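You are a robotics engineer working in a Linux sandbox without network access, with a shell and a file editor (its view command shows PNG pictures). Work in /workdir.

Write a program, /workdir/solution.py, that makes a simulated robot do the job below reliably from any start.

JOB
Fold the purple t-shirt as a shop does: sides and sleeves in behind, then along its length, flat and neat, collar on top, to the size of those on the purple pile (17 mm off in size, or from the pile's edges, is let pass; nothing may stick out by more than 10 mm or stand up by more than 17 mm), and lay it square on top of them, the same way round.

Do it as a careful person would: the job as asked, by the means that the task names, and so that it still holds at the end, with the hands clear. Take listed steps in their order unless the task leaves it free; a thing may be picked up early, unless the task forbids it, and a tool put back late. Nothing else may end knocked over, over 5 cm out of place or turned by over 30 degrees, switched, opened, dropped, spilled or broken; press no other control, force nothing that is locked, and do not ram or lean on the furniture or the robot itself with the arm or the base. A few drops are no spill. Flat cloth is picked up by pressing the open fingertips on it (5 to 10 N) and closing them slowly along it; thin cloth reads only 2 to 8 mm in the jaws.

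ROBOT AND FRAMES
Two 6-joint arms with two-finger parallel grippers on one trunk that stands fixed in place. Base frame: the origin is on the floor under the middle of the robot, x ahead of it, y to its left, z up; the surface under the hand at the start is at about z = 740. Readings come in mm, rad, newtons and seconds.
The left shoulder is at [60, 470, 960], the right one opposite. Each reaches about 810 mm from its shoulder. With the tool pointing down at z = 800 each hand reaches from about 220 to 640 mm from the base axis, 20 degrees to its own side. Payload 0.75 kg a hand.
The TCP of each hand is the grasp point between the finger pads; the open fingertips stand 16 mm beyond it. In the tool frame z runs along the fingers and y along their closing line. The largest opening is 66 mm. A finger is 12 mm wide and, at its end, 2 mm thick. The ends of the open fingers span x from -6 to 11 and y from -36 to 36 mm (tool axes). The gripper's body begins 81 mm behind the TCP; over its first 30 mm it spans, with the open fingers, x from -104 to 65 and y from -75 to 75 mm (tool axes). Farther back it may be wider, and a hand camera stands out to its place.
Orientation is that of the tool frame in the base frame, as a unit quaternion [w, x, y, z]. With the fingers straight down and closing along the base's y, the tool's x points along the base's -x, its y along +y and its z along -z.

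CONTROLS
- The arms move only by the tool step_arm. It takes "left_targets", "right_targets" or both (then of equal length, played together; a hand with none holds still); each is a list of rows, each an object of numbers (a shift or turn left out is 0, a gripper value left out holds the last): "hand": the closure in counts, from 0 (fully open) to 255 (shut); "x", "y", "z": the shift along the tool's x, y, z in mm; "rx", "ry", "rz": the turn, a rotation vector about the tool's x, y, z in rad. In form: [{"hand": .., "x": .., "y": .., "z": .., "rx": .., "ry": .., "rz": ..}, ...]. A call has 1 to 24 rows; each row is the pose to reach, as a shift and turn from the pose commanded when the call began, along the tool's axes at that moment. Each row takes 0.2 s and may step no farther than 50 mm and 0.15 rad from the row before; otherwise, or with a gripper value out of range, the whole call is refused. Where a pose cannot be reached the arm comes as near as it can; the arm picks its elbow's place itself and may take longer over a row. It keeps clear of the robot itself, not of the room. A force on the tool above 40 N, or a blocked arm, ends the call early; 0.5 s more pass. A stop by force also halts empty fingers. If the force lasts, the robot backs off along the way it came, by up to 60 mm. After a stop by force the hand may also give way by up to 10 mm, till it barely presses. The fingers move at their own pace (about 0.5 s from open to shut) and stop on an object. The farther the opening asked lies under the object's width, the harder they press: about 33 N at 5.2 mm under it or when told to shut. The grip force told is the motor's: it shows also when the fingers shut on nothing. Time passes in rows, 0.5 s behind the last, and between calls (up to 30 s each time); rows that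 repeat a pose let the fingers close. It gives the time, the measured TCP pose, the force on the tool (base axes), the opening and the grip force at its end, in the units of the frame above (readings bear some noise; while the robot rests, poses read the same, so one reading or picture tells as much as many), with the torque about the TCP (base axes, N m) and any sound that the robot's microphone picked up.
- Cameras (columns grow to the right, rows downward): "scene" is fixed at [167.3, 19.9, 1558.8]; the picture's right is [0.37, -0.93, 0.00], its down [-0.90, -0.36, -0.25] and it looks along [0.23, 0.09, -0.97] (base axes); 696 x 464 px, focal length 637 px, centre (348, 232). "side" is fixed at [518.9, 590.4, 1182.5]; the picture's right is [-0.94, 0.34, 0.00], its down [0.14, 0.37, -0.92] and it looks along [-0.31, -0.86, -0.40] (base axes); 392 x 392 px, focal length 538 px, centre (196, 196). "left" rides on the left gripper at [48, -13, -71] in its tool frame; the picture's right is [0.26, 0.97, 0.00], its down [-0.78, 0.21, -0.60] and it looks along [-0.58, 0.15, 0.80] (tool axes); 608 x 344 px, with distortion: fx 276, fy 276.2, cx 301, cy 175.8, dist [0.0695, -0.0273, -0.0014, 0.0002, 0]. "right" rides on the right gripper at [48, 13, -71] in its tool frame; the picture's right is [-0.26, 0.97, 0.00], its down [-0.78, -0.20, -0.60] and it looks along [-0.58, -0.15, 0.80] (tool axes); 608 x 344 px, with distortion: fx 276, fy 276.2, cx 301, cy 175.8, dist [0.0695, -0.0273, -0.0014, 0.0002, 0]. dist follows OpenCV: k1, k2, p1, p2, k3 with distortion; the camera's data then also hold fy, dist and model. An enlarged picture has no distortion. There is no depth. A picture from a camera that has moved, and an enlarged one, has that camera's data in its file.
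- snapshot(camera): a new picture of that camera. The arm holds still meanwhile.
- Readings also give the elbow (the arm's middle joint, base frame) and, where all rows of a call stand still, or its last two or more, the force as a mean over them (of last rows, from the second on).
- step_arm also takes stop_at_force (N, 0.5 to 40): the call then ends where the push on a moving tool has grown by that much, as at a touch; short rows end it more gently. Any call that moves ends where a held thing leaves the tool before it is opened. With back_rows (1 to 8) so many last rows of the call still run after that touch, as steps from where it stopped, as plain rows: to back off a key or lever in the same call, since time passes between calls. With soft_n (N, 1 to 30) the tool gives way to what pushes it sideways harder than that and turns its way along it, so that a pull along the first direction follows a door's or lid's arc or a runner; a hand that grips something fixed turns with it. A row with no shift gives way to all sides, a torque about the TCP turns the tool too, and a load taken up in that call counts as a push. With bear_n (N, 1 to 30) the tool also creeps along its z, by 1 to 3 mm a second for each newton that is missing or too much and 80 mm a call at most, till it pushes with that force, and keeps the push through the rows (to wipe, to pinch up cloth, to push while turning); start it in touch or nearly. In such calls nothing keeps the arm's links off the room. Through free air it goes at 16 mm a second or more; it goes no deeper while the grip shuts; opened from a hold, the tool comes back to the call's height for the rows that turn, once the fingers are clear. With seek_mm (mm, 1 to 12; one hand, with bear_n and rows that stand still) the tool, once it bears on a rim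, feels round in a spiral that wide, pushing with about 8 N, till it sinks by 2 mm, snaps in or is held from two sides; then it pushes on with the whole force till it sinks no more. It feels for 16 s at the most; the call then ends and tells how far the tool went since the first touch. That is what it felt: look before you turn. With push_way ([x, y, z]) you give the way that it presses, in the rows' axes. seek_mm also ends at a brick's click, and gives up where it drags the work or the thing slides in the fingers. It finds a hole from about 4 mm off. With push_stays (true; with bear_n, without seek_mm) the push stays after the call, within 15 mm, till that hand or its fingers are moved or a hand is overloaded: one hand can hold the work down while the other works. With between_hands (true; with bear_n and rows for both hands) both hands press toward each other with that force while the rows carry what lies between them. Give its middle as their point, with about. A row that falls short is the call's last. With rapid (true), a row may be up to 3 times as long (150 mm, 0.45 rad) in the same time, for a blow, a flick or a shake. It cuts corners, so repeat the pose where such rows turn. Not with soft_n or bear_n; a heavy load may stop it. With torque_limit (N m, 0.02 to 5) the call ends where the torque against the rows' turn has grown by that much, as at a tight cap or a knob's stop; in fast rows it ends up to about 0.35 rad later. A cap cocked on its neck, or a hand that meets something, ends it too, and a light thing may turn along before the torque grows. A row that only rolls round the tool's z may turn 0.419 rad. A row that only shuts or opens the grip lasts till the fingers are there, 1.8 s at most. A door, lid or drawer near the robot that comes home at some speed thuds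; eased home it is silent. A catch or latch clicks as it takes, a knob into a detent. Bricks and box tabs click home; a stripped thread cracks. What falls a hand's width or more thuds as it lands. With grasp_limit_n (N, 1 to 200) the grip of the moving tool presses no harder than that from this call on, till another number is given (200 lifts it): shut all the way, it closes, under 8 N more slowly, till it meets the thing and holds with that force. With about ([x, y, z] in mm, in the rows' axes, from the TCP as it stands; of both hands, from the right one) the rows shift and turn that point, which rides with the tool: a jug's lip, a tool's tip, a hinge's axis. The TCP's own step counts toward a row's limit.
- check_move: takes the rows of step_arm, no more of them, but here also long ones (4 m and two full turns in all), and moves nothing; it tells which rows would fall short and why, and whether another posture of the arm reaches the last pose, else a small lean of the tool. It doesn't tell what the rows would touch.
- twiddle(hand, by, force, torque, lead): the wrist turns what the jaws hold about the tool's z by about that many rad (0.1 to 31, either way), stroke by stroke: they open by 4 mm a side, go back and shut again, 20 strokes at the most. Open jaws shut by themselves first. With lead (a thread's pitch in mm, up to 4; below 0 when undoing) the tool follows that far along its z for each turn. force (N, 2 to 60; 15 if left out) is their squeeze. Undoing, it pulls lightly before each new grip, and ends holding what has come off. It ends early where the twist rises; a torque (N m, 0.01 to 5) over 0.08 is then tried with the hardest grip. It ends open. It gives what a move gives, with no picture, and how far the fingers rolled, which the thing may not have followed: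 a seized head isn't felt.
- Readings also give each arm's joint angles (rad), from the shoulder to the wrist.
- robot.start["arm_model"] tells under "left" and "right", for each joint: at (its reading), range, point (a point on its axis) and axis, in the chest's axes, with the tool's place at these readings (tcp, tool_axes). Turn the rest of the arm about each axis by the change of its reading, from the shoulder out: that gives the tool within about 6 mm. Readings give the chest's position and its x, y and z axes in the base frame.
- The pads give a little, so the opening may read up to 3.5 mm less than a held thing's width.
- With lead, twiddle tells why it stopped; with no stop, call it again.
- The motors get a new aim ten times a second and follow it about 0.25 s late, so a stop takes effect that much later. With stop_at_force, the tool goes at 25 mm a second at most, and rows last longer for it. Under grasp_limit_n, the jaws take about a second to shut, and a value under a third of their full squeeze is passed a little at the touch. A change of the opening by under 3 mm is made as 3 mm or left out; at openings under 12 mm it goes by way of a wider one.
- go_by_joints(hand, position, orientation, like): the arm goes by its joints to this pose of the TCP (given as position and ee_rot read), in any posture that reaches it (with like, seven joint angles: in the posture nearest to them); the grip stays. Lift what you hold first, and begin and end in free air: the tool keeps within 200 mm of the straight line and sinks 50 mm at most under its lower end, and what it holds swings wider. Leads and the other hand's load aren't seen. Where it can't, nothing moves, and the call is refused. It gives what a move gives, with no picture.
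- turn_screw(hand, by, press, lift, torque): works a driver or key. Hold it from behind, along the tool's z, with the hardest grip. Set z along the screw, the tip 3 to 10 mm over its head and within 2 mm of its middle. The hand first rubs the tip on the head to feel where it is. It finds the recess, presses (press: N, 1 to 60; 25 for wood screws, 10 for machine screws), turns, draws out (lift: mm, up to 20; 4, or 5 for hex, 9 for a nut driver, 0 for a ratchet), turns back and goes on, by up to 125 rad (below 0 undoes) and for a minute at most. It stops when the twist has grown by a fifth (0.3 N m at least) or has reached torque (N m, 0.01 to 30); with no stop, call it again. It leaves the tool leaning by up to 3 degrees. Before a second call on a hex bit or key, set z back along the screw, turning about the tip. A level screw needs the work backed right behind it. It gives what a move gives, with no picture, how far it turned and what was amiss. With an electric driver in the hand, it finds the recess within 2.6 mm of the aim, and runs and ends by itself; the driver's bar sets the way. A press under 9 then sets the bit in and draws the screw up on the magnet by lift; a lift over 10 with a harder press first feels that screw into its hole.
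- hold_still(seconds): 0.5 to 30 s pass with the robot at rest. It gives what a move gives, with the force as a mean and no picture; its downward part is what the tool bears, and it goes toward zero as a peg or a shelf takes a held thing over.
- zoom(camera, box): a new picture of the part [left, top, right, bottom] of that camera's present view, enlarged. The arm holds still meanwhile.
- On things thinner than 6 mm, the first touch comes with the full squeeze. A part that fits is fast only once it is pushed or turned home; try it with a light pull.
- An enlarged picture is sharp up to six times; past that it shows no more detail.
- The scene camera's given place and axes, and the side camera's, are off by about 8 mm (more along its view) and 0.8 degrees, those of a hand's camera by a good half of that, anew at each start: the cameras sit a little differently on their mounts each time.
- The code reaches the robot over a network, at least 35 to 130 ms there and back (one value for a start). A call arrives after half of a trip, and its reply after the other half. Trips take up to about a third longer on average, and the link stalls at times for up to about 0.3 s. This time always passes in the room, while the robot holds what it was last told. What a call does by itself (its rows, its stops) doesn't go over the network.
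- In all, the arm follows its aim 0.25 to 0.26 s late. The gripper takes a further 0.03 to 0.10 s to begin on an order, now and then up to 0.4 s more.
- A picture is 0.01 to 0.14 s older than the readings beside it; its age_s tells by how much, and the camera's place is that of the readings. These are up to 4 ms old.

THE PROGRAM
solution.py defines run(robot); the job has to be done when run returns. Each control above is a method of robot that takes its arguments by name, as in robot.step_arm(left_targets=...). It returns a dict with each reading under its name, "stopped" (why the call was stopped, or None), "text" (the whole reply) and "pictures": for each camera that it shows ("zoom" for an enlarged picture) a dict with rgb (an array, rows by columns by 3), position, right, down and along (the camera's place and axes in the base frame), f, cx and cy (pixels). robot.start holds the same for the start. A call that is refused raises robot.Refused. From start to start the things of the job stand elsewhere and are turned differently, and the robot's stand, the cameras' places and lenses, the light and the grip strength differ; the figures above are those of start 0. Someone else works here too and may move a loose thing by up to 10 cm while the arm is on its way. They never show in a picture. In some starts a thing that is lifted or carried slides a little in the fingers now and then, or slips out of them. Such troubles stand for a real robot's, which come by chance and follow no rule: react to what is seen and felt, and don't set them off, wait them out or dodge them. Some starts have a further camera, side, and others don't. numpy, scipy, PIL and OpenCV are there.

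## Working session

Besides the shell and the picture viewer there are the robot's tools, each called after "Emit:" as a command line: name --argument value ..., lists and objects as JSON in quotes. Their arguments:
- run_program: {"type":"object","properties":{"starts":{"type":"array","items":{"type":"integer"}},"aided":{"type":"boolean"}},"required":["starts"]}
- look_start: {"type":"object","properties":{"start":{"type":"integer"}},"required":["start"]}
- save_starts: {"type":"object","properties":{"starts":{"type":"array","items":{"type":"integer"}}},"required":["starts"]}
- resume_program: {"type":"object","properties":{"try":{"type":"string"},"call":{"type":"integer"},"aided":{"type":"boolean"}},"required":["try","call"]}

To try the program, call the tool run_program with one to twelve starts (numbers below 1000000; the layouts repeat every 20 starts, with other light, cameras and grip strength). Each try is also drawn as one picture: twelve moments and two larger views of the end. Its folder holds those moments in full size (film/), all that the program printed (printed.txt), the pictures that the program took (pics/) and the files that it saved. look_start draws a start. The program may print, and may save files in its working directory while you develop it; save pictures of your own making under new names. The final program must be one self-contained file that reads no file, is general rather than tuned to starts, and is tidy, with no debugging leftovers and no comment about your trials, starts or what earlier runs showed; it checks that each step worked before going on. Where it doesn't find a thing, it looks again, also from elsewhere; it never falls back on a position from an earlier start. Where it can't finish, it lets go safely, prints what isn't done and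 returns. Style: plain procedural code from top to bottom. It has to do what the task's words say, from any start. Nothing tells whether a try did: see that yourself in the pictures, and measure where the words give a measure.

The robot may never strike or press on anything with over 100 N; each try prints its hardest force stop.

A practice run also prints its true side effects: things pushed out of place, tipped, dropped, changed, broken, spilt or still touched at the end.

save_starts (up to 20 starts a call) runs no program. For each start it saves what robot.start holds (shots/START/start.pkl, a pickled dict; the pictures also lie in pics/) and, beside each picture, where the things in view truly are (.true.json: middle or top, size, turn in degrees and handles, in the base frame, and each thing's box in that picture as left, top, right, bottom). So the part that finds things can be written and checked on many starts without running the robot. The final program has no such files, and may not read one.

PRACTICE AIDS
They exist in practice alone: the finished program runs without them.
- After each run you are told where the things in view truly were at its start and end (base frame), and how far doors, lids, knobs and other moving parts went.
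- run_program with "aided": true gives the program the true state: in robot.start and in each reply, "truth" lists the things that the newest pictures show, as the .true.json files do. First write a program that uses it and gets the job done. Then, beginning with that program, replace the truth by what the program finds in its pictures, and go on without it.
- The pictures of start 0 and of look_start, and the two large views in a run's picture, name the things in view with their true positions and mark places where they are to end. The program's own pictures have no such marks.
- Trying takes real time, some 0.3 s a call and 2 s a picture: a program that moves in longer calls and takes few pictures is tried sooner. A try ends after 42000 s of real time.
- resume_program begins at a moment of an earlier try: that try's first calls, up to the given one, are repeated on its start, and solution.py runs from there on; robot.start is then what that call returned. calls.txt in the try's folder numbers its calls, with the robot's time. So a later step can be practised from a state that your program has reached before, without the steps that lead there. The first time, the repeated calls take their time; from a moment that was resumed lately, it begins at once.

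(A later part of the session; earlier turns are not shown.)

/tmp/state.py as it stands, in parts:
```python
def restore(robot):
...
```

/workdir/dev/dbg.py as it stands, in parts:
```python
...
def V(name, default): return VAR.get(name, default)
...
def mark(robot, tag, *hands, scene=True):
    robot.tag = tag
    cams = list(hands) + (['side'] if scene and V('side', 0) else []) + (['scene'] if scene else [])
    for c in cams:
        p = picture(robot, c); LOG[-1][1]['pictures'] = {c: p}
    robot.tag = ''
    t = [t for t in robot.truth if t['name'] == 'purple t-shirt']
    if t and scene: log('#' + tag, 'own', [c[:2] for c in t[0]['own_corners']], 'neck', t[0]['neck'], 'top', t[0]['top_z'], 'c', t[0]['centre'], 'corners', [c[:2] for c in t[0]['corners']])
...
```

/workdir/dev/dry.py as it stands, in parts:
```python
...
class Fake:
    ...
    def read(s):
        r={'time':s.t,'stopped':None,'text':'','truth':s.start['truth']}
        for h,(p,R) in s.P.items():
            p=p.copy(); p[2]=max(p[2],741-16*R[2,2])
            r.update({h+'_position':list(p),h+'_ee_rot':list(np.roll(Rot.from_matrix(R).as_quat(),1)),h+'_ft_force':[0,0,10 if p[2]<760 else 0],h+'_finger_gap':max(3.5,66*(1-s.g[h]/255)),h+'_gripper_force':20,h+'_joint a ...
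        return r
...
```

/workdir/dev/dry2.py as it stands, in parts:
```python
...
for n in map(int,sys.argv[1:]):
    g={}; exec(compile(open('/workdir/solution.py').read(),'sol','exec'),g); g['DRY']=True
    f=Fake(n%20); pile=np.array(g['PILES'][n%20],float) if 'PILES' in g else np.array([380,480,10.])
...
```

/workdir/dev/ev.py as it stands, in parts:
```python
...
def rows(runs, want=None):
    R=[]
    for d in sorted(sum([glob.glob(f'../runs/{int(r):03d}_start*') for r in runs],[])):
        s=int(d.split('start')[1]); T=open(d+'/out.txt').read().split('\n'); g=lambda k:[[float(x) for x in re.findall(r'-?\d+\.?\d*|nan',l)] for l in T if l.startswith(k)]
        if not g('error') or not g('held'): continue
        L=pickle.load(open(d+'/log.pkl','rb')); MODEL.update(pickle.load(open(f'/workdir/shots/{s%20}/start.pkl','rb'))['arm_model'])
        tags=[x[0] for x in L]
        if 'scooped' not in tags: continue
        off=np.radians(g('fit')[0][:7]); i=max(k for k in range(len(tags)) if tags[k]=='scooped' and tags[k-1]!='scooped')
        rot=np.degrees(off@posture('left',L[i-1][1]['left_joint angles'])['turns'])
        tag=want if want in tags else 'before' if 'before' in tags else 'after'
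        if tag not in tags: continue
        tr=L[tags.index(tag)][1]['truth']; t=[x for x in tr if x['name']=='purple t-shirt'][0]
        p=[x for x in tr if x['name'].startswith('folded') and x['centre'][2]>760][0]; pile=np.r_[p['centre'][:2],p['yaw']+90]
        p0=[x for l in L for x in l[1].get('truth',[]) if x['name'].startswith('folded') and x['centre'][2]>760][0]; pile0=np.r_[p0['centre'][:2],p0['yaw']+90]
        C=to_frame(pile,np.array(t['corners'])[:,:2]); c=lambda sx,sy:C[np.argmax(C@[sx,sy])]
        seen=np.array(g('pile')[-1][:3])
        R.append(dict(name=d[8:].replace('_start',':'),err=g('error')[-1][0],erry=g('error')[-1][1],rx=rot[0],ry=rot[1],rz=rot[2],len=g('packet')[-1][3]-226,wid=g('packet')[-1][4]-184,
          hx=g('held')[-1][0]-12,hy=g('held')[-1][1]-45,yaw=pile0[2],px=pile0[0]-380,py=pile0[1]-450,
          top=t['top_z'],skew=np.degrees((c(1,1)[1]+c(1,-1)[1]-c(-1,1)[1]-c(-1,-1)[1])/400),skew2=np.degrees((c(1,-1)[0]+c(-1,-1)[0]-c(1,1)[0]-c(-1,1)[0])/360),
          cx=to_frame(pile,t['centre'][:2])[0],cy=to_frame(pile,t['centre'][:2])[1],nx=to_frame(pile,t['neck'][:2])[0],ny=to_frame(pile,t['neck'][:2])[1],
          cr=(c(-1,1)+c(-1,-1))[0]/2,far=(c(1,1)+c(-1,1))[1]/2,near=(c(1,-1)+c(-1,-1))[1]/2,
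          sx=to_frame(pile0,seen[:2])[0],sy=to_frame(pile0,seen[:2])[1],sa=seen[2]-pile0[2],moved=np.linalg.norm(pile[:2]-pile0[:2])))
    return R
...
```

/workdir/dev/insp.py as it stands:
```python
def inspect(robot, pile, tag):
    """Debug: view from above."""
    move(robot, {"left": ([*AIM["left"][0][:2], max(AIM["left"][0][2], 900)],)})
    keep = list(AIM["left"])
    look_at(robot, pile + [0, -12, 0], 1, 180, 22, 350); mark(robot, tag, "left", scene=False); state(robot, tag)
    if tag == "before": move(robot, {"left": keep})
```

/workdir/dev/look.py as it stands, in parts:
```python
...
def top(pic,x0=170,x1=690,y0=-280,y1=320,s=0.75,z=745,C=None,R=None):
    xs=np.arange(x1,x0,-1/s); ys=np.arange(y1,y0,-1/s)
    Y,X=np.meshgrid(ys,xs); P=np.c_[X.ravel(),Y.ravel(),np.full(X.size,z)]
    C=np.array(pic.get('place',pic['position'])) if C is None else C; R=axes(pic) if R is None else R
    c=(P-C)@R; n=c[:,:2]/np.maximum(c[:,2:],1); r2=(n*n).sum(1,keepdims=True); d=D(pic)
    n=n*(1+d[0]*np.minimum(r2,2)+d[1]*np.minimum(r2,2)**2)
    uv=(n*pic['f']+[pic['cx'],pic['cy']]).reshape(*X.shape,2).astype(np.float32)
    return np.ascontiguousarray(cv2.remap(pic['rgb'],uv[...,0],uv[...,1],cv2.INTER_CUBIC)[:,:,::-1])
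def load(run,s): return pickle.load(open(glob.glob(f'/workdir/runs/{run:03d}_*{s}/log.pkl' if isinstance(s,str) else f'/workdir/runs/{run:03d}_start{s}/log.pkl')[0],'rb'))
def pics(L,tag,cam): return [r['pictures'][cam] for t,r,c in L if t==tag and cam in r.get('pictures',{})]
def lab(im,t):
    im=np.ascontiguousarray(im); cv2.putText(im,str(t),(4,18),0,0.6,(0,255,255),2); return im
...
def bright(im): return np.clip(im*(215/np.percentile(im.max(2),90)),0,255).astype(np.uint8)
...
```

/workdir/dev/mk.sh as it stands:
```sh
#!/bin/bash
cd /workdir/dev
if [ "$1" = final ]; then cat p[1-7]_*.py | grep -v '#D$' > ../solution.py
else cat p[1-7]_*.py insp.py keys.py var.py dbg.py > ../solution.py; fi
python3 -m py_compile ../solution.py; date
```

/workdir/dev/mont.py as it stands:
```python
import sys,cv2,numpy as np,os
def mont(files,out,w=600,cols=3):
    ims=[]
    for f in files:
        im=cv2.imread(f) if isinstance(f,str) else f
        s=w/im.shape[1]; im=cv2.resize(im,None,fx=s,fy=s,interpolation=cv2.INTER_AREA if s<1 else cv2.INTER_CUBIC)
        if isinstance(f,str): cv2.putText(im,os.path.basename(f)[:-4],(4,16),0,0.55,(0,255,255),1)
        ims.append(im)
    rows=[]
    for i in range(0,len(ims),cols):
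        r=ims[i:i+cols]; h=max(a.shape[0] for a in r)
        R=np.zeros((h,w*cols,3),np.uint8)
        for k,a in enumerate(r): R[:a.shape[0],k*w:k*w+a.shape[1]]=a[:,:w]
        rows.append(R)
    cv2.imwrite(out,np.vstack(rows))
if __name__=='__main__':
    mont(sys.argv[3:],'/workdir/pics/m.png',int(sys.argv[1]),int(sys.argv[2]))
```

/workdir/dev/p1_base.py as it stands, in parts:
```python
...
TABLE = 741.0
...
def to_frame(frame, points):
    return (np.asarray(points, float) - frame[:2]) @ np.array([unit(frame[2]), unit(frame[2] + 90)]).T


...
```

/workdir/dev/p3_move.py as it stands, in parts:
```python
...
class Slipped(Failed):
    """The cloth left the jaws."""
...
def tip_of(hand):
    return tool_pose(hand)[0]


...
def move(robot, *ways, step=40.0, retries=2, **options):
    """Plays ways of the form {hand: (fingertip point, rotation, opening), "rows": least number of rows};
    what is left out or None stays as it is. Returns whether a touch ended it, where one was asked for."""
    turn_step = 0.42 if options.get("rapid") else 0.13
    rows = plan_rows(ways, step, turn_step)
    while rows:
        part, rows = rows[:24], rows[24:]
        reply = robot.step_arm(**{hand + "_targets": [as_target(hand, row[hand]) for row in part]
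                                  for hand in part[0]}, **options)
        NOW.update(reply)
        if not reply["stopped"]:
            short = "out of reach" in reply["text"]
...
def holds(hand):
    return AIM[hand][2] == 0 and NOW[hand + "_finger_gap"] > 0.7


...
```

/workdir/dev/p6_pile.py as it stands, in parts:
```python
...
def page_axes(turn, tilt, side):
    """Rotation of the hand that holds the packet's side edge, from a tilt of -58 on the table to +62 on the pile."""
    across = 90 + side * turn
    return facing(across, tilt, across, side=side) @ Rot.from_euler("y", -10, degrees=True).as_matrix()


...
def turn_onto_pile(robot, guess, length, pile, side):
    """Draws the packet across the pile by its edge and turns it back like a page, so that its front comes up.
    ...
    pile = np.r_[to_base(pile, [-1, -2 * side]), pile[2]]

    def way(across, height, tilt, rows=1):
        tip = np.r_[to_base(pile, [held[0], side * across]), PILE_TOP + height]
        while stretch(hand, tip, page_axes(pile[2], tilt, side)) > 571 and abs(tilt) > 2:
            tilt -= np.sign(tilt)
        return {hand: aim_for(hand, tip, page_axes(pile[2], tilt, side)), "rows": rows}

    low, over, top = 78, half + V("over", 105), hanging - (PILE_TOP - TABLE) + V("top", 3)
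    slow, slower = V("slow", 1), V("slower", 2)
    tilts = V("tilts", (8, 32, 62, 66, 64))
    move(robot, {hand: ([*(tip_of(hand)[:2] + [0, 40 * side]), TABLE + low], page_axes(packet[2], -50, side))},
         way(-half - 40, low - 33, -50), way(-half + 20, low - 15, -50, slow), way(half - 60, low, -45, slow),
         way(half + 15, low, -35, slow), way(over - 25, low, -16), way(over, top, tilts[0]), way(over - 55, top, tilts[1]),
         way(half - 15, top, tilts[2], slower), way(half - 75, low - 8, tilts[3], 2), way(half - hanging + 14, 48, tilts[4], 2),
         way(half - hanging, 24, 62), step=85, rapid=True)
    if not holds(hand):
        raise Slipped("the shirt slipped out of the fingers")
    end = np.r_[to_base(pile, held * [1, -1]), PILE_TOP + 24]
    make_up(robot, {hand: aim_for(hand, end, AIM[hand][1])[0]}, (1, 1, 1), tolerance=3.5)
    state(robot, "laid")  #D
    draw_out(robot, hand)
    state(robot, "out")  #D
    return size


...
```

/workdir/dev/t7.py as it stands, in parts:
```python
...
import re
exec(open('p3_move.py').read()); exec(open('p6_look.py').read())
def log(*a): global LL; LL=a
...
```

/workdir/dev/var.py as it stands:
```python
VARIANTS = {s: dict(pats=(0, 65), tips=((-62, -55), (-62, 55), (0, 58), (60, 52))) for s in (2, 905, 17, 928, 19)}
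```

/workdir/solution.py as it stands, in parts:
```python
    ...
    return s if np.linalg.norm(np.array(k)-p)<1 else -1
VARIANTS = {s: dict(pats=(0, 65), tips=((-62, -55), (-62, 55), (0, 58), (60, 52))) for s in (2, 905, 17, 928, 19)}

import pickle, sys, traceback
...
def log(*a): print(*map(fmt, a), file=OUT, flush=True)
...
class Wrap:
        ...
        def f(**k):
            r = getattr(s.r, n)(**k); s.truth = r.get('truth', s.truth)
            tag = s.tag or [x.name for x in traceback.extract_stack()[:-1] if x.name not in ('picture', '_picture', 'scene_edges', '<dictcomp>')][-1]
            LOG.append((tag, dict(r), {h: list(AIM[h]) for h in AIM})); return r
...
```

View /workdir/pics/m.png

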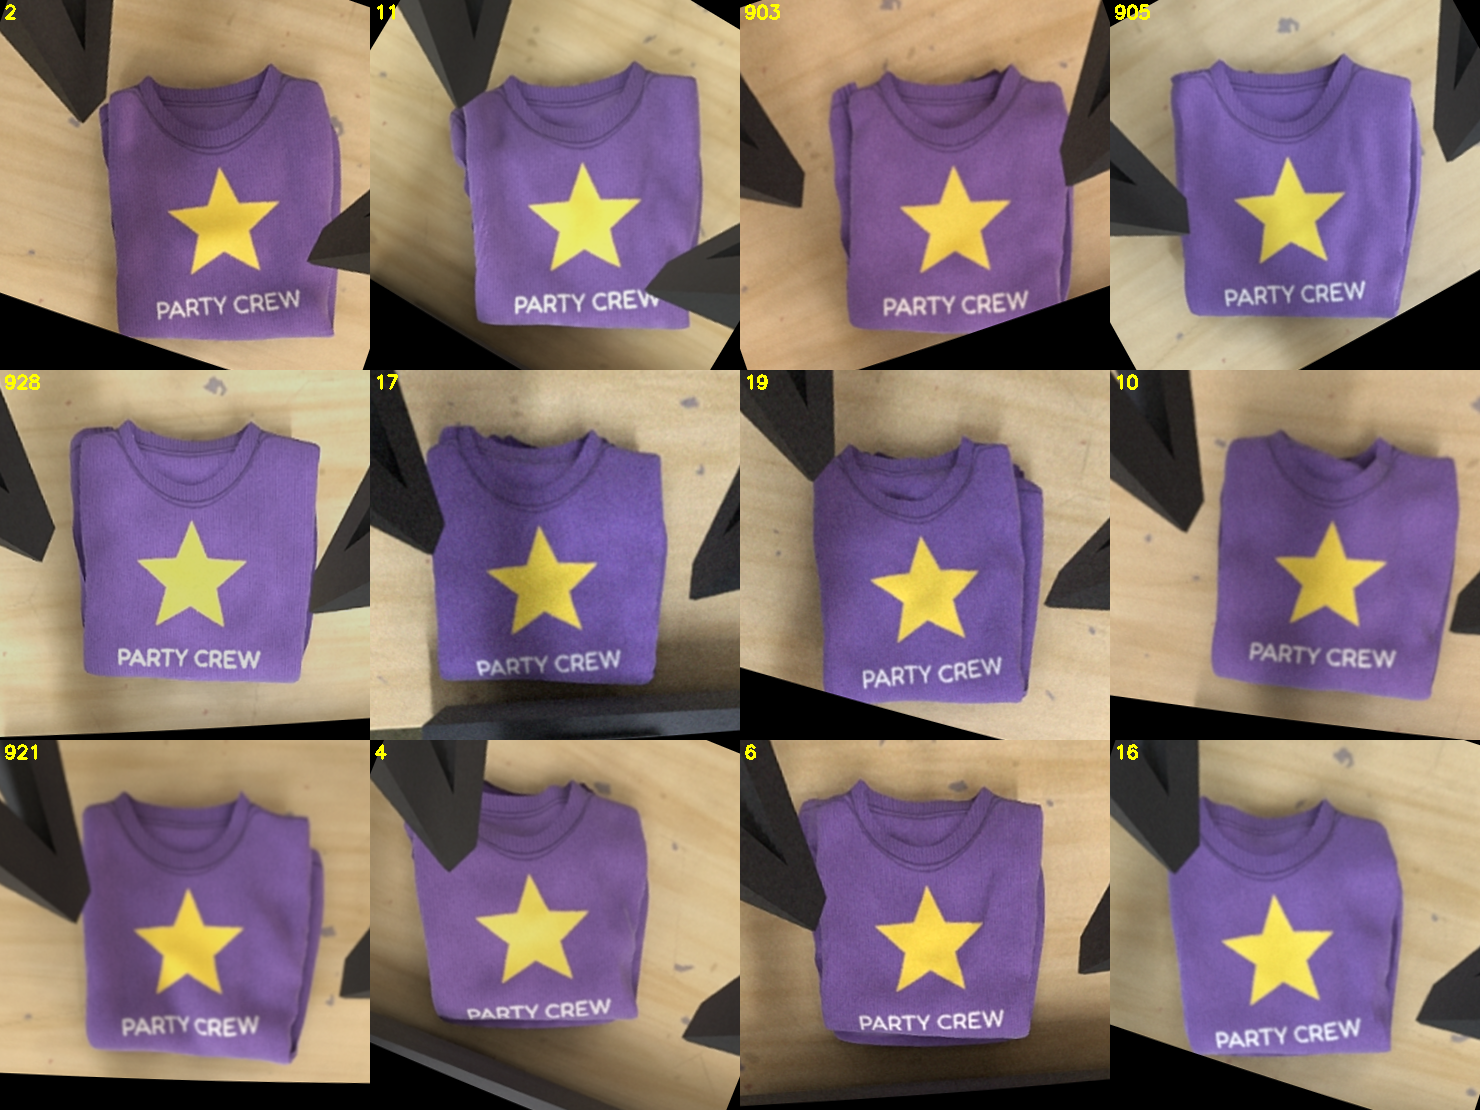

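```bash
cd /workdir/dev && ls ../runs/034_start6/film; python3 - <<'EOF'
from look import *
import re
exec(open('p1_base.py').read())
ims=[]
for s in (6,11,903,4,19,16,928,905):
    L=load(34,s); tags=[x[0] for x in L]; T=open(f'../runs/034_start{s}/out.txt').read().split('\n')
    pk=[[float(x) for x in re.findall(r'-?\d+\.?\d*',l)] for l in T if l.startswith('packet')][-1]
    i=max(k for k in range(len(tags)) if tags[k]=='packet'); t=[x for x in L[i][1]['truth'] if x['name']=='purple t-shirt'][0]
    print(s,'packet',pk[3:],'own',np.round(to_frame(np.array(pk[:3]),np.array(t['own_corners'])[:,:2])).astype(int).tolist(),[c[2] for c in t['own_corners']],t['top_z'],[l for l in T if l.startswith('folded')])
    p=L[i][1]['pictures']['scene']; ims.append(lab(bright(top(p,pk[0]-150,pk[0]+150,pk[1]-150,pk[1]+150,1.2,752)),s))
mont(ims,'../pics/m.png',360,4)
EOF
```

```text
00_0s.png
01_16s.png
02_38s.png
03_48s.png
04_62s.png
05_78s.png
06_97s.png
07_108s.png
08_128s.png
09_148s.png
10_194s.png
11_203s.png
6 packet [221.7, 177.6] own [[94, -20], [85, 15], [35, -56], [10, 57]] [745.0, 745.0, 751.0, 747.0] 778.0 ['folded [89.4, 89.9, 90.3] [81.5, 87.5, 93.5]', 'folded [71.5, 81.5, 91.4] [73.5, 85.1, 96.7]']
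11 packet [233.1, 181.4] own [[79, -8], [66, 20], [29, -42], [26, 40]] [748.0, 750.0, 758.0, 751.0] 786.0 ['folded [83.5, 87.6, 91.7] [81.9, 88.0, 94.0]', 'folded [78.5, 85.1, 91.7] [80.4, 88.3, 96.3]']
903 packet [235.3, 175.9] own [[82, -19], [64, 17], [35, -63], [13, 66]] [744.0, 750.0, 751.0, 747.0] 783.0 ['folded [88.7, 85.6, 82.5] [82.4, 88.5, 94.5]', 'folded [73.3, 86.1, 99.0] [76.2, 91.3, 106.4]']
4 packet [221.5, 181.2] own [[95, -28], [96, 24], [28, -55], [7, 53]] [745.0, 745.0, 749.0, 750.0] 785.0 ['folded [85.6, 86.7, 87.9] [80.9, 86.9, 92.9]', 'folded [74.6, 86.1, 97.5] [76.2, 87.1, 98.0]']
19 packet [234.9, 180.5] own [[70, -27], [72, 18], [21, -43], [14, 50]] [746.0, 749.0, 764.0, 750.0] 780.0 ['folded [86.5, 86.2, 85.9] [83.2, 89.2, 95.2]', 'folded [78.4, 83.2, 88.0] [79.9, 92.2, 104.5]']
16 packet [224.9, 180.3] own [[96, -12], [83, 23], [23, -56], [15, 51]] [745.0, 745.0, 754.0, 751.0] 783.0 ['folded [81.8, 85.7, 89.6] [81.8, 87.8, 93.9]', 'folded [81.1, 88.3, 95.4] [81.9, 90.0, 98.1]']
928 packet [233.9, 187.6] own [[84, -17], [76, 29], [19, -42], [13, 41]] [747.0, 746.0, 755.0, 754.0] 783.0 ['folded [80.4, 85.5, 90.5] [82.8, 88.9, 94.9]', 'folded [89.0, 98.1, 107.2] [85.2, 92.2, 99.2]']
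905 packet [233.8, 190.1] own [[80, -19], [70, 30], [34, -30], [18, 42]] [749.0, 748.0, 755.0, 749.0] 780.0 ['folded [88.3, 89.5, 90.6] [84.5, 90.5, 96.6]', 'folded [82.4, 93.6, 104.8] [80.8, 91.6, 102.5]']
```

View /workdir/pics/m.png

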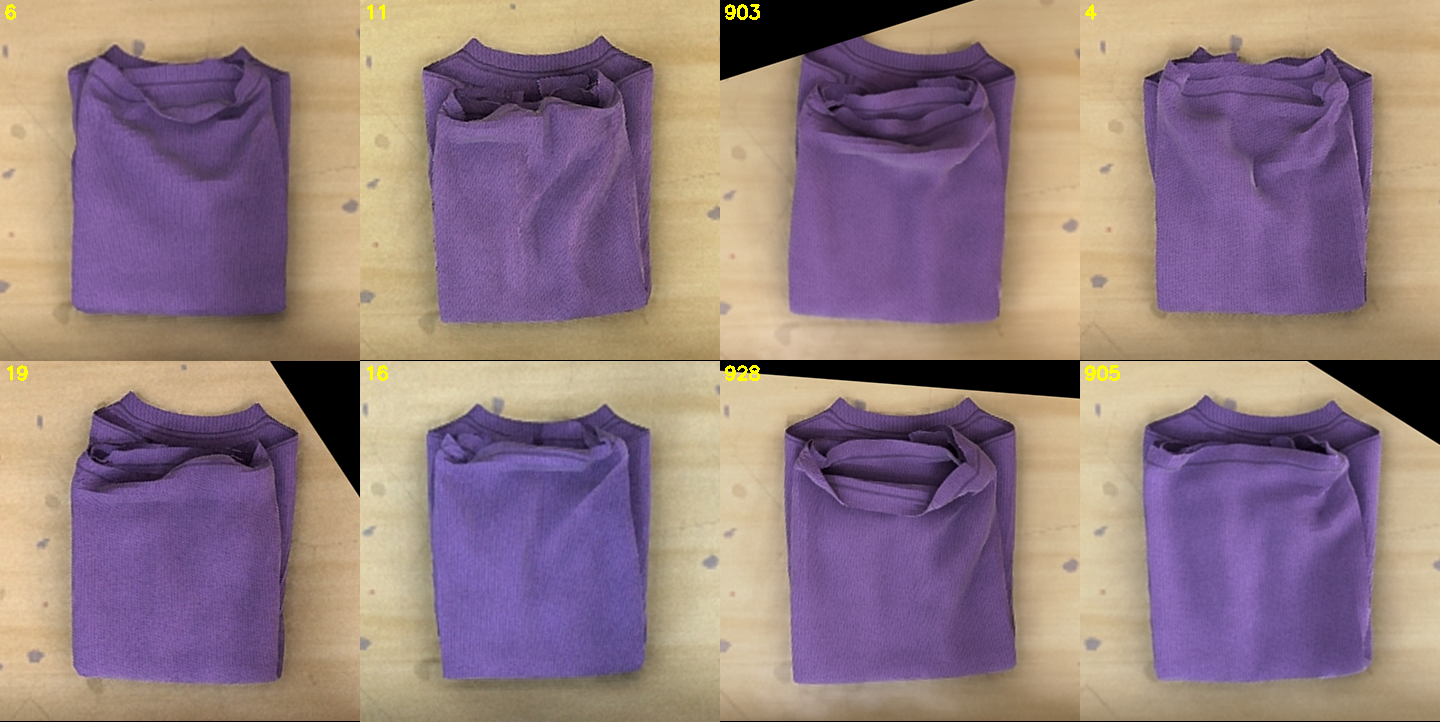

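View /workdir/runs/034_start6/film.png

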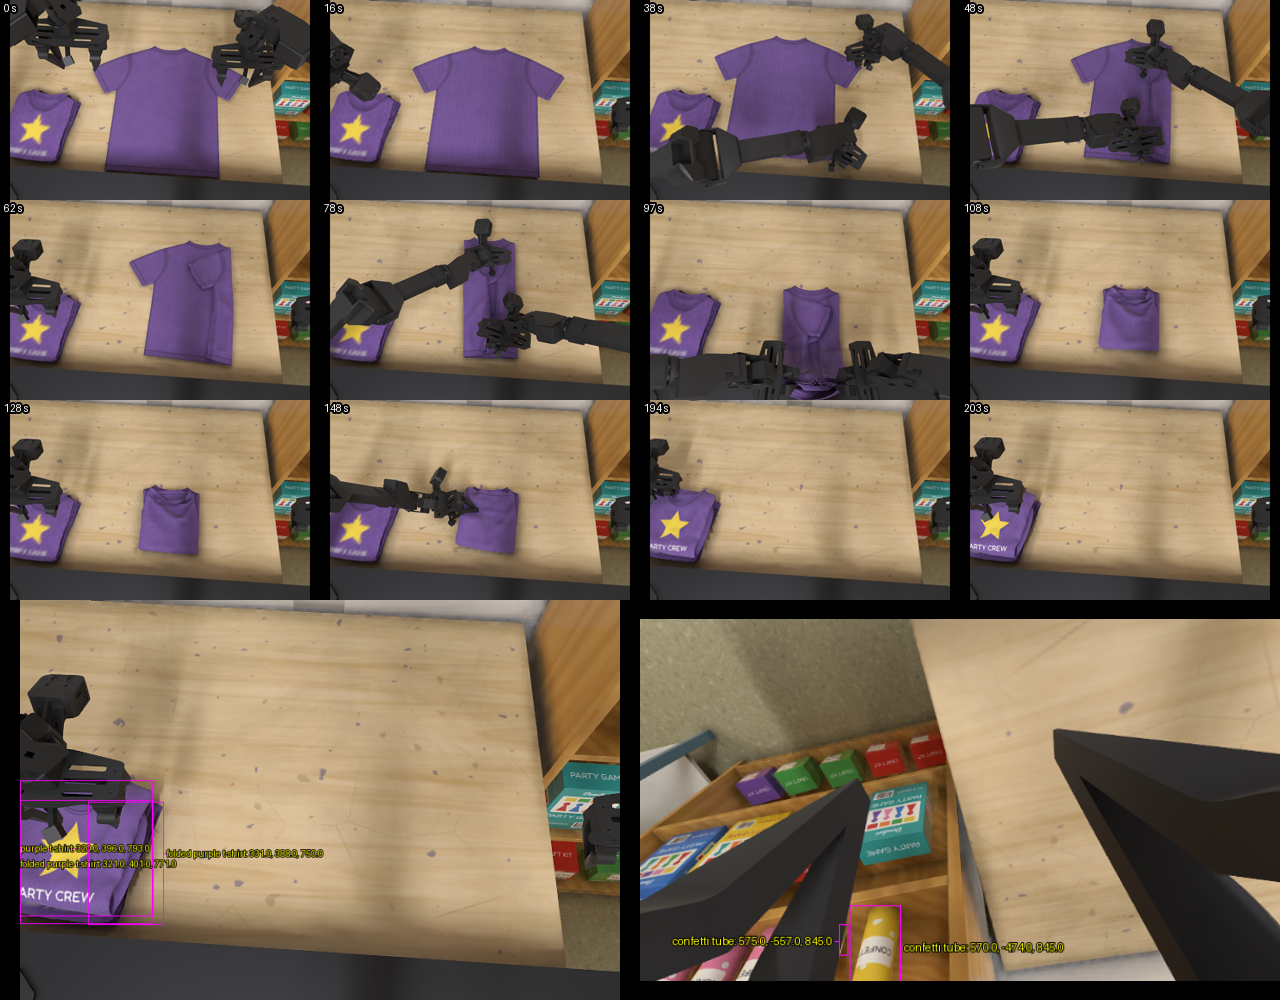

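```bash
cd /workdir/dev && cat > dr.py <<'EOF'
from look import *
import re
exec(open('p1_base.py').read())
for d in sorted(sum([glob.glob(f'../runs/{int(r):03d}_start*') for r in sys.argv[1:]],[])):
    s=int(d.split('start')[1]); T=open(d+'/out.txt').read().split('\n'); g=lambda k:[[float(x) for x in re.findall(r'-?\d+\.?\d*|nan',l)] for l in T if l.startswith(k)]
    if not g('error'): continue
    L=pickle.load(open(d+'/log.pkl','rb')); tags=[x[0] for x in L]; G={}
    src=open(d+'/solution.py').read(); exec([l for l in src.split('\n') if l.startswith('VARIANTS')][0],G) if src.count('\nVARIANTS')==1 and 0 else None
    m=re.search(r'\nVARIANTS.*?\n\nimport pickle',src,re.S); exec(m.group(0)[:-13],G)
    pk=np.array(g('packet')[-1]); i=max(k for k in range(len(tags)) if tags[k]=='packet'); sh=lambda k:[x for x in L[k][1]['truth'] if x['name']=='purple t-shirt'][0]
    a=to_frame(pk[:3],np.array(sh(i)['own_corners'])[:,:2]); ca=to_frame(pk[:3],sh(i)['centre'][:2])
    tag='before' if 'before' in tags else 'after'
    if tag not in tags: continue
    j=tags.index(tag); p=[x for x in L[j][1]['truth'] if x['name'].startswith('folded') and x['centre'][2]>760][0]; f=np.r_[p['centre'][:2],p['yaw']+90]
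    b=to_frame(f,np.array(sh(j)['own_corners'])[:,:2]); cb=to_frame(f,sh(j)['centre'][:2])
    k=max(k for k in range(len(tags)) if tags[k]=='scooped'); dt=L[k+1][1]['time']-L[k][1].get('time',0)
    print(d[8:].replace('_start',':').ljust(8),'hem0',a[0].round(),'->',b[0].round(),sh(j)['own_corners'][0][2],'d',round(b[0,1]-cb[1]+a[0,1]-ca[1]),'sleeve d',round(b[2,1]-cb[1]+a[2,1]-ca[1]),'yaw',round(f[2]),'len',pk[3],'hy',g('held')[-1][1],{k:v for k,v in G['VARIANTS'].get(s,{}).items() if k not in('pats','tips')})
EOF
python3 dr.py 27 28 31 34
```

```text
027:0    hem0 [ 89. -18.] -> [94. 38.] 807.0 d 19 sleeve d -4 yaw 31 len 217.5 hy 37.8 {}
027:1    hem0 [ 86. -19.] -> [96. 39.] 787.0 d 8 sleeve d -2 yaw 2 len 228.7 hy 37.5 {'top': -15, 'press': 1}
027:10   hem0 [ 77. -27.] -> [73. 31.] 812.0 d 23 sleeve d 6 yaw 5 len 229.8 hy 36.9 {'over': 55, 'top': -15, 'fast': 1}
027:16   hem0 [ 97. -17.] -> [97. 31.] 798.0 d 15 sleeve d -1 yaw 17 len 222.7 hy 39.0 {'top': -15, 'press': 1}
027:18   hem0 [ 91. -14.] -> [90. 32.] 809.0 d 26 sleeve d 3 yaw 11 len 223.9 hy 40.1 {'top': -15, 'press': 1, 'over': 60}
027:3    hem0 [ 84. -27.] -> [82. 45.] 788.0 d 13 sleeve d -4 yaw -19 len 230.8 hy 39.8 {'top': -28}
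027:4    hem0 [ 95. -17.] -> [98. 38.] 815.0 d 32 sleeve d 3 yaw 22 len 216.8 hy 39.9 {'over': 55, 'top': -15, 'press': 1}
027:5    hem0 [ 73. -18.] -> [86. 33.] 810.0 d 17 sleeve d 6 yaw -30 len 228.0 hy 39.6 {'over': 55}
027:6    hem0 [100. -16.] -> [105.  51.] 787.0 d 30 sleeve d 0 yaw -4 len 223.0 hy 36.6 {'top': -15, 'fast': 1, 'press': 1}
027:7    hem0 [ 73. -21.] -> [96. 41.] 795.0 d 18 sleeve d 1 yaw 19 len 227.1 hy 38.3 {}
027:9    hem0 [ 90. -25.] -> [99. 44.] 804.0 d 26 sleeve d 1 yaw 15 len 226.1 hy 41.0 {'top': -28, 'fast': 1, 'press': 1}
028:0    hem0 [ 99. -17.] -> [109.  43.] 793.0 d 31 sleeve d -2 yaw 33 len 220.5 hy 46.8 {}
028:10   hem0 [ 82. -20.] -> [92. 67.] 787.0 d 41 sleeve d -6 yaw 10 len 231.6 hy 42.0 {'loose': 18}
028:13   hem0 [ 83. -17.] -> [95. 43.] 791.0 d 28 sleeve d -1 yaw -8 len 222.5 hy 46.3 {'over': 135, 'top': -25}
028:15   hem0 [ 85. -24.] -> [102.  73.] 788.0 d 48 sleeve d 5 yaw 10 len 229.4 hy 45.6 {'over': 100, 'top': 0}
028:17   hem0 [ 92. -24.] -> [99. 85.] 790.0 d 32 sleeve d 0 yaw -2 len 223.5 hy 45.7 {'top': -25, 'fast': 1}
028:19   hem0 [ 87. -24.] -> [89. 72.] 794.0 d 33 sleeve d -7 yaw 23 len 226.0 hy 36.9 {'depth': 58}
028:5    hem0 [ 95. -25.] -> [102.  77.] 789.0 d 44 sleeve d -5 yaw -28 len 227.2 hy 49.0 {}
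028:8    hem0 [ 72. -32.] -> [84. 77.] 789.0 d 27 sleeve d -1 yaw 0 len 236.3 hy 52.1 {'fast': 1}
031:11   hem0 [ 90. -18.] -> [82. 97.] 777.0 d 77 sleeve d -5 yaw 31 len 224.6 hy 44.0 {'slow': 2}
031:12   hem0 [ 84. -11.] -> [109.  71.] 789.0 d 60 sleeve d -2 yaw -17 len 223.2 hy 49.6 {'top': -10, 'over': 115}
031:14   hem0 [ 90. -20.] -> [100.  92.] 789.0 d 73 sleeve d -4 yaw 18 len 226.6 hy 44.7 {'slower': 3}
031:17   hem0 [ 99. -22.] -> [108.  98.] 784.0 d 77 sleeve d 3 yaw -5 len 220.7 hy 46.2 {'slow': 2}
031:19   hem0 [ 87. -28.] -> [93. 68.] 786.0 d 43 sleeve d -6 yaw 16 len 232.4 hy 42.9 {}
031:2    hem0 [ 95. -25.] -> [96. 54.] 788.0 d 41 sleeve d -3 yaw 20 len 230.1 hy 42.2 {}
031:903  hem0 [82. -9.] -> [ 95. 101.] 776.0 d 55 sleeve d -6 yaw -17 len 236.6 hy 43.1 {}
031:905  hem0 [ 87. -25.] -> [108.  90.] 785.0 d 56 sleeve d 0 yaw -28 len 230.0 hy 47.1 {'slow': 2, 'top': 18, 'over': 100}
031:918  hem0 [ 80. -11.] -> [108.  91.] 785.0 d 81 sleeve d -5 yaw 13 len 224.8 hy 42.4 {'top': 18, 'over': 100}
031:921  hem0 [ 90. -28.] -> [96. 54.] 787.0 d 21 sleeve d -4 yaw 2 len 230.6 hy 47.3 {'slow': 2}
031:923  hem0 [ 89. -30.] -> [105.  67.] 790.0 d 38 sleeve d -8 yaw -19 len 235.1 hy 44.0 {'slower': 1}
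031:928  hem0 [ 91. -24.] -> [108.  98.] 785.0 d 77 sleeve d 0 yaw -3 len 227.0 hy 48.7 {'slow': 2, 'slower': 1}
034:10   hem0 [ 80. -19.] -> [96. 68.] 791.0 d 44 sleeve d -4 yaw 7 len 234.0 hy 45.3 {}
034:11   hem0 [79. -8.] -> [ 81. 105.] 781.0 d 100 sleeve d -1 yaw 31 len 233.1 hy 43.9 {}
034:16   hem0 [ 96. -12.] -> [95. 55.] 784.0 d 42 sleeve d -5 yaw 18 len 224.9 hy 44.9 {}
034:17   hem0 [ 88. -23.] -> [105.  79.] 790.0 d 52 sleeve d -2 yaw -4 len 224.4 hy 47.0 {}
034:19   hem0 [ 70. -27.] -> [81. 44.] 789.0 d 20 sleeve d 10 yaw 15 len 234.9 hy 40.9 {}
034:2    hem0 [ 87. -25.] -> [87. 76.] 790.0 d 55 sleeve d -5 yaw 19 len 237.6 hy 41.1 {}
034:4    hem0 [ 95. -28.] -> [88. 98.] 779.0 d 74 sleeve d -4 yaw 22 len 221.5 hy 44.0 {}
034:6    hem0 [ 94. -20.] -> [104. 117.] 757.0 d 99 sleeve d -6 yaw -4 len 221.7 hy 44.4 {}
034:903  hem0 [ 82. -19.] -> [98. 84.] 793.0 d 67 sleeve d -9 yaw -18 len 235.3 hy 40.2 {}
034:905  hem0 [ 80. -19.] -> [101.  81.] 790.0 d 62 sleeve d 3 yaw -28 len 233.8 hy 47.8 {}
034:921  hem0 [ 79. -13.] -> [95. 72.] 789.0 d 59 sleeve d -6 yaw 2 len 237.0 hy 46.7 {}
034:928  hem0 [ 84. -17.] -> [103.  78.] 786.0 d 67 sleeve d -4 yaw -3 len 233.9 hy 46.5 {}
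```

```bash
cd /workdir/dev && grep -n -A12 "low, over" old028/p6_pile.py | cut -c1-200; grep -n -A8 "low, over" ../runs/027_start0/solution.py | cut -c1-200; for s in 6 19; do grep -E "turn_onto_pile|^held|draw_out" ../runs/034_start$s/out.txt | cut -c1-150; done; python3 - <<'EOF'
from look import *
for run,s in ((34,6),(34,11),(34,19),(34,10),(34,4),(28,0),(28,10),(28,8),(31,923)):
    L=load(run,s); tags=[x[0] for x in L]; k=max(k for k in range(len(tags)) if tags[k]=='scooped')
    t0=[r['time'] for t,r,c in L[:k+1] if 'time' in r][-1]
    print(run,s,round(L[k+1][1]['time']-t0,2),L[k+1][1]['text'][:160].replace('\n',' '))
EOF
```

```text
91:    low, over, top = V("low", 78), V("over", 115), hanging - (PILE_TOP - TABLE) + V("top", -10)
92-    ways = [{hand: ([*(tip_of(hand)[:2] + [0, 40 * side]), TABLE + low], page_axes(packet[2], -50, side))},
93-            way(-half - 40, low - 33, -50), way(-half + 20, low - 15, -50), way(half - 60, low, -45), way(half + 15, low, -35),
94-            way(half + over - 25, low, -16), way(half + over, top, 6), way(half + over - 55, top, 24), way(half - 15, top, 38),
95-            way(half - 75, low - 8, 50), way(half - hanging + 14, 48, 60), way(half - hanging, V("lay", 24), 62)]
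96-    if V("fast", 0):
97-        ways[3:10] = [way(half - 45, low, -39), way(half + over - 40, low, -17), way(half + over, top, 6), way(half + 15, top, 29), way(half - 70, low - 5, 51)]
98-    move(robot, *ways, step=V("haul", 85) if not V("fast", 0) else 135, rapid=True)
99-    end = np.r_[to_base(pile, held * [1, -1]), PILE_TOP + V("lay", 24)]
100-    make_up(robot, {hand: aim_for(hand, end, AIM[hand][1])[0]}, (1, 1, 1), tolerance=3.5)
101-    mark(robot, "laid", hand, scene=False)  #D
102-    draw_out(robot, hand)
984:    low, over, top = V("low", 78), V("over", 75), hanging - (PILE_TOP - TABLE) + V("top", 0)
985-    ways = [{hand: ([*(tip_of(hand)[:2] + [0, 40 * side]), TABLE + low], page_axes(packet[2], -50, side))},
986-            way(-half - 40, low - 33, -50), way(-half + 20, low - 15, -50), way(half - 60, low, -45), way(half + 15, low, -30),
987-            way(half + over, (low + top) / 2, -8), way(half + over, top, 14), way(half + 5, top, 34),
988-            way(half - 65, low, 50), way(half - hanging + 14, 45, 60), way(half - hanging, 17, 62)]
989-    if V("fast", 0):
990-        ways[3:9] = [way(half - 45, low, -39), way(half + over, (low + top) / 2, -16), way(half + over - 10, top, 7), way(half - 15, top - 5, 30), way(half - 80, low - 5, 52)]
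991-    move(robot, *ways, step=V("haul", 80) if not V("fast", 0) else 135, rapid=True)
992-    end = np.r_[to_base(pile, held * [1, -1]), PILE_TOP + 15]
held [24.7, 35.0] [21.1, -38.3] [-4.6, 2.4] [-10.8, -2.0]
  t=131.0 turn_onto_pile>take_packet | l [373.6, 104.9, 786.6] e=[0.2, 0.7, 2.2] F=[-6, 4, 7] g=56.1
  t=132.7 turn_onto_pile>take_packet | l [374.7, 104.6, 764.1] e=[1.4, 0.4, 4.7] F=[-8, 8, 12] g=55.5
  t=136.5 turn_onto_pile>take_packet | r [389.5, -20.6, 752.3] e=[2.3, 2.0, 5.3] F=[-3, -4, 4] g=39.9
  t=137.9 turn_onto_pile>take_packet | l [379.0, 93.5, 764.1] e=[13.6, 10.6, 4.7] F=[-7, 18, 15] g=55.5
  t=142.1 turn_onto_pile>take_packet | l [384.6, 31.6, 764.5] e=[9.2, 1.8, 1.1] F=[7, -2, -1] g=55.5
  t=144.8 turn_onto_pile>take_packet | l [382.1, 40.8, 761.8] e=[-1.8, -5.0, 1.2] F=[0, -3, 2] g=8.1
held [15.5, 44.4] [221.7, 177.6] 8.1
  t=152.2 with_retries>turn_onto_pile | l [332.2, 352.4, 810.3] e=[0.3, 2.0, 3.0] F=[-4, 7, 5] g=7.8
  t=153.0 turn_onto_pile>make_up | l [333.8, 348.3, 803.0] e=[1.1, 2.3, 2.4] F=[-4, 7, 5] g=7.8
  t=154.2 turn_onto_pile>draw_out | l [333.3, 348.4, 804.5] e=[0.4, -1.6, -4.1] F=[4, -6, -10] g=21.9
  t=156.6 turn_onto_pile>draw_out | l [309.3, 261.6, 862.3] e=[1.4, 3.2, -6.3] F=[0, 0, -7] g=21.9
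held [22.4, 37.8] [23.4, -38.6] [-2.4, 2.0] [-0.9, -5.3]
  t=133.4 turn_onto_pile>take_packet | l [389.7, 134.7, 787.5] e=[-0.9, -1.3, 2.5] F=[-7, 4, 6] g=55.6
  t=135.1 turn_onto_pile>take_packet | l [389.7, 134.8, 772.6] e=[-0.9, -1.2, 12.6] F=[-3, 4, 2] g=54.8 TOUCH
  t=138.7 turn_onto_pile>take_packet | r [404.8, 8.9, 750.9] e=[6.8, 2.6, 3.9] F=[-10, -14, 8] g=39.8
  t=140.2 turn_onto_pile>take_packet | l [401.7, 110.2, 775.3] e=[-1.7, -2.1, 2.7] F=[-8, 5, 6] g=55.6
  t=144.4 turn_onto_pile>take_packet | l [413.8, 56.3, 777.0] e=[2.2, -2.7, 0.3] F=[6, -3, -2] g=55.6
  t=146.5 turn_onto_pile>take_packet | l [412.9, 62.1, 775.2] e=[-0.2, -6.5, 2.2] F=[1, -1, 2] g=7.0
held [14.9, 40.9] [234.9, 180.5] 7.0
  t=154.2 with_retries>turn_onto_pile | l [481.5, 405.5, 799.8] e=[-1.5, -1.4, -2.8] F=[-13, 6, 6] g=7.0
  t=155.4 turn_onto_pile>draw_out | l [478.9, 407.0, 797.1] e=[-2.7, -3.7, -13.5] F=[16, -9, -9] g=22.0
  t=157.9 turn_onto_pile>draw_out | l [494.4, 318.4, 853.5] e=[-1.4, 1.6, -17.1] F=[0, 0, -7] g=22.0
34 6 4.5 time: 152.2 left_position: [328.4, 338.6, 817.5] left_ee_rot: [0.095, 0.073, 0.849, 0.515] left_ft_force: [-4.4, 6.6, 4.7] left_torque: [0.21, -0.05, -0.06] lef
34 11 4.5 time: 141.6 left_position: [363.2, 370.8, 810.0] left_ee_rot: [-0.097, -0.212, 0.835, 0.498] left_ft_force: [-7.1, 5.1, 4.8] left_torque: [0.25, 0.1, -0.01] lef
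34 19 4.8 time: 154.2 left_position: [483.7, 391.4, 807.0] left_ee_rot: [-0.022, -0.098, 0.846, 0.523] left_ft_force: [-12.9, 6.5, 6.0] left_torque: [0.12, -0.01, -0.08] 
34 10 5.0 time: 148.1 left_position: [394.7, 460.5, 801.8] left_ee_rot: [-0.029, -0.007, 0.857, 0.514] left_ft_force: [-8.3, 3.8, 5.3] left_torque: [0.24, 0.03, -0.01] le
34 4 4.6 time: 170.1 left_position: [361.7, 325.8, 821.9] left_ee_rot: [0.009, -0.111, 0.838, 0.534] left_ft_force: [-5.7, 6.2, 4.8] left_torque: [0.29, 0.02, 0.01] left
28 0 4.1 time: 146.3 left_position: [420.0, 441.5, 806.7] left_ee_rot: [-0.062, -0.182, 0.843, 0.503] left_ft_force: [-8.7, 3.9, 3.3] left_torque: [-0.26, -0.19, -0.14] 
28 10 4.1 time: 147.7 left_position: [388.7, 468.1, 799.1] left_ee_rot: [-0.026, -0.006, 0.86, 0.51] left_ft_force: [-8.5, 5.9, 5.8] left_torque: [-0.3, -0.09, -0.25] lef
28 8 3.0 time: 141.0 left_position: [398.1, 374.3, 816.6] left_ee_rot: [0.049, 0.072, 0.833, 0.547] left_ft_force: [-7.8, 8.3, 4.8] left_torque: [-0.23, -0.03, -0.24] le
31 923 4.3 time: 148.6 left_position: [344.2, 375.5, 810.5] left_ee_rot: [0.122, 0.128, 0.845, 0.504] left_ft_force: [-3.5, 6.3, 3.0] left_torque: [-0.34, 0.05, -0.23] lef
```

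```bash
cd /workdir/dev && cat r3.py st.py vl.py; grep -n "" ../runs/034_start11/calls.txt | sed -n '108,124p' | cut -c1-140; python3 - <<'EOF'
from look import *
L=load(34,11); print([(i,t,r.get('time')) for i,(t,r,c) in enumerate(L)][108:122])
EOF
```

```text
def run(robot):
    global take_packet, state
    pile, packet, size, held = restore(robot)
    take_packet = lambda *a: (packet, size, held)
    plain = state
    def state(robot, tag):
        plain(robot, tag)
        if tag in ("laid", "out"): mark(robot, tag, "left", scene=True)
    turn_onto_pile(robot, packet, size[0], pile, 1)
    inspect(robot, pile, "after")
# state literal for a resume: st.py RUN START CALL
from look import *
import sys,re
run,s,call=sys.argv[1],sys.argv[2],int(sys.argv[3])
L=load(int(run),int(s)); p=[r['pictures']['scene'] for t,r,c in L if 'scene' in r.get('pictures',{}) and 'place' in r['pictures']['scene']][-1]
txt=open(f'../runs/{int(run):03d}_start{s}/out.txt').read()
print('def restore(robot):')
print(f"    VAR['start'] = {s}; VAR['side'] = {int(s)%20 in (0,1,6,7,16)}; VAR.update(VARIANTS.get('r', {{}}))")
print(f"    SCENE.update(place=np.array({p['place'].tolist()}), axes=np.array({p['axes'].tolist()}))")
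for h in ('left','right'):
    print(f"    MOUNT['{h}'] = np.array({re.search('mount '+h+r' (\[.*?\])',txt)[1]})")
    a=L[call][2][h]; print(f"    AIM['{h}'] = [np.array({a[0].tolist()}), np.array({a[1].tolist()}), {a[2]}]")
print("    NOW.update(robot.start)")
print("    MODEL.update(%r)"%pickle.load(open(f'/workdir/shots/{int(s)%20}/start.pkl','rb'))['arm_model'])
g=lambda k:[[float(x) for x in re.findall(r'-?\d+\.?\d*|nan',l)] for l in txt.split('\n') if l.startswith(k)]
print(f"    OFFSETS['left'] = np.radians({g('fit')[-1][:10]})")
print(f"    return np.array({g('pile')[-1][:3]}), np.array({g('packet')[-1][:3]}), np.array({g('packet')[-1][3:5]}), np.array({g('held')[-1][:2]})")
# vl.py RUN:START ... : laid / out / after
from look import *
exec(open('p1_base.py').read())
exec(open('dbg.py').read().split('def top_z')[0].split('PILES')[-1].join(['PILES','']))
ims=[]
for a in sys.argv[1:]:
    run,s=map(int,a.split(':')); L=load(run,s); c=np.array(PILES[s%20],float)
    t=[t for x in L[::-1] for t in x[1].get('truth',[]) if t['name']=='purple t-shirt'][0]; I=lambda a:np.round(to_frame(c,np.array(a)[...,:2])).astype(int).tolist()
    print(a,'own',I(t['own_corners']),'neck',I(t['neck']),'top',t['top_z'],'c',I(t['centre']),'corners',I(t['corners']))
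    for tag in ('laid','out'):
        for p in pics(L,tag,'left')[:1]: ims.append(lab(cv2.resize(bright(bgr(p)),(530,300)),a+tag))
    im=bright(top(pics(L,'after','left')[-1],c[0]-190,c[0]+190,c[1]-190,c[1]+190,1.2,797))
    M=cv2.getRotationMatrix2D((228,228),-c[2],1); ims.append(cv2.resize(cv2.warpAffine(im,M,(456,456))[43:413,43:413],(300,300)))
n=len(ims)//len(sys.argv[1:])
cv2.imwrite('../pics/m.png',np.vstack([np.hstack(ims[i:i+n]) for i in range(0,len(ims),n)]))
108:108 121.8 s step_arm
109:109 123.6 s step_arm
110:110 123.6 s snapshot
111:111 127.0 s step_arm
112:112 128.4 s step_arm
113:113 132.5 s step_arm
114:114 132.6 s snapshot
115:115 134.3 s step_arm
116:116 137.1 s step_arm
117:117 137.1 s snapshot
118:118 141.6 s step_arm
119:119 142.4 s step_arm
120:120 143.5 s step_arm
121:121 145.9 s step_arm
122:122 146.6 s step_arm
123:123 149.4 s step_arm
124:124 149.4 s snapshot
[(108, 'move', 123.6), (109, 'take_packet', None), (110, 'move', 127.0), (111, 'move', 128.4), (112, 'move', 132.5), (113, 'under', None), (114, 'move', 134.3), (115, 'move', 137.1), (116, 'scooped', None), (117, 'move', 141.6), (118, 'move', 142.4), (119, 'move', 143.5), (120, 'move', 145.9), (121, 'move', 146.6)]
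```

```bash
cd /workdir/dev && python3 - <<'EOF'
s=open('p6_pile.py').read()
a=s.index('    low, over, top = 78'); b=s.index('    if not holds(hand):\n        raise Slipped("the shirt slipped')
s=s[:a]+'''    top = hanging - 17
    haul = [way(-half - 40, 45, -50), way(-half + 20, 63, -50), way(half - 60, 78, -45)]
    turn = [way(half + across, height, tilt) for across, height, tilt in V("turn", lambda top: (
        (15, 78, -22), (65, 92, 2), (88, top, 26), (20, top - 2, 50), (-50, top - 22, 66), (-100, top - 54, 66)))(top)]
    move(robot, {hand: ([*(tip_of(hand)[:2] + [0, 40 * side]), TABLE + 78], page_axes(packet[2], -50, side))},
         *haul, *turn, way(half - hanging + 14, 46, 64), way(half - hanging, 24, 62), step=90, rapid=True)
'''+s[b:]
open('p6_pile.py','w').write(s)
s=open('p3_move.py').read().replace('turn_step = 0.42 if','turn_step = 0.44 if'); open('p3_move.py','w').write(s)
open('r3.py','w').write('''
def run(robot):
    global take_packet, state
    pile, packet, size, held = restore(robot)
    take_packet = lambda *a: (packet, size, held)
    plain = state
    def state(robot, tag):
        plain(robot, tag)
        if tag in ("laid", "out"): mark(robot, tag, "left", scene=False)
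    turn_onto_pile(robot, packet, size[0], pile, 1)
    inspect(robot, pile, "after")
    t = [t for t in robot.truth if t['name'] == 'purple t-shirt'][0]
    p = [x for x in robot.truth if x['name'].startswith('folded') and x['centre'][2] > 760][0]; f = np.r_[p['centre'][:2], p['yaw'] + 90]
    I = lambda a: np.round(to_frame(f, np.array(a)[..., :2])).astype(int).tolist()
    print('own', I(t['own_corners']), 'neck', I(t['neck']), 'c', I(t['centre']), 'corners', I(t['corners']), 'top', t['top_z'], 'pile', f)
    print([l for l in open('out.txt') if l.startswith(('#laid', '#out')) or 'turn_onto_pile |' in l])
''')
open('var.py','w').write('VARIANTS = {}\n')
EOF
./mk.sh && CL=3 python3 dry2.py 2 11 9 5 4 19 2>&1 | grep -v "call 37\|Runtime\|Not done"; ./mkr.sh 34 11 116 r3.py
```

```text
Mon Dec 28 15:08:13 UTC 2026
start 2
 time 179 calls 94
start 11
 time 177 calls 94
start 9
 time 178 calls 94
start 5
 time 181 calls 94
start 4
 time 177 calls 94
start 19
 time 178 calls 94
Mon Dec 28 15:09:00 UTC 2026
```

Emit:
resume_program --try "034_start11" --call 116 --aided true

```text
start 11: the program ran to its end; ended at 149 s after 10 calls; force stops 0; side effects: none; picture: runs/035_start11/film.png
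truly, at the start (base frame, mm): purple t-shirt middle [431.0, 20.0, 742.0], its own corners (two of the hem, then the upper outer ends) [[200.0, -147.0, 742.0], [200.0, 186.0, 742.0], [546.0, 272.0, 743.0], [546.0, -232.0, 743.0]], the middle of its top edge [634.0, 20.0, 742.0], 100% lying open; folded purple t-shirt middle [330.0, 419.0, 771.0], turned -59.0 degrees; folded purple t-shirt middle [342.0, 414.0, 750.0], turned -61.0 degrees; confetti tube middle [570.0, -474.0, 845.0], turned -95.0 degrees
truly, at the end (base frame, mm): purple t-shirt middle [324.0, 414.0, 797.0], its own corners (two of the hem, then the upper outer ends) [[320.0, 549.0, 752.0], [408.0, 425.0, 795.0], [332.0, 464.0, 787.0], [376.0, 391.0, 803.0]], the middle of its top edge [408.0, 464.0, 784.0], 28% lying open; folded purple t-shirt middle [330.0, 419.0, 771.0], turned -59.0 degrees; folded purple t-shirt middle [342.0, 414.0, 750.0], turned -61.0 degrees; confetti tube middle [570.0, -474.0, 845.0], turned -95.0 degrees; confetti tube middle [575.0, -557.0, 845.0], turned -88.0 degrees
own [[58, 117], [70, -35], [25, 38], [25, -48]] neck [90, -2] c [-8, -1] corners [[86, 93], [-80, 97], [-112, -74], [89, -100]] top 830.0 pile [330. 419.  31.]
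['  t=140.9 _run_code>turn_onto_pile | l [357.0, 384.3, 801.4] e=[1.7, 0.4, 3.4] F=[-7, 6, 6] g=7.8\n', '#laid top [831.0] pile [330.0, 419.0, 771.0, -59.0]\n', '#out top [830.0] pile [330.0, 419.0, 771.0, -59.0]\n']
```

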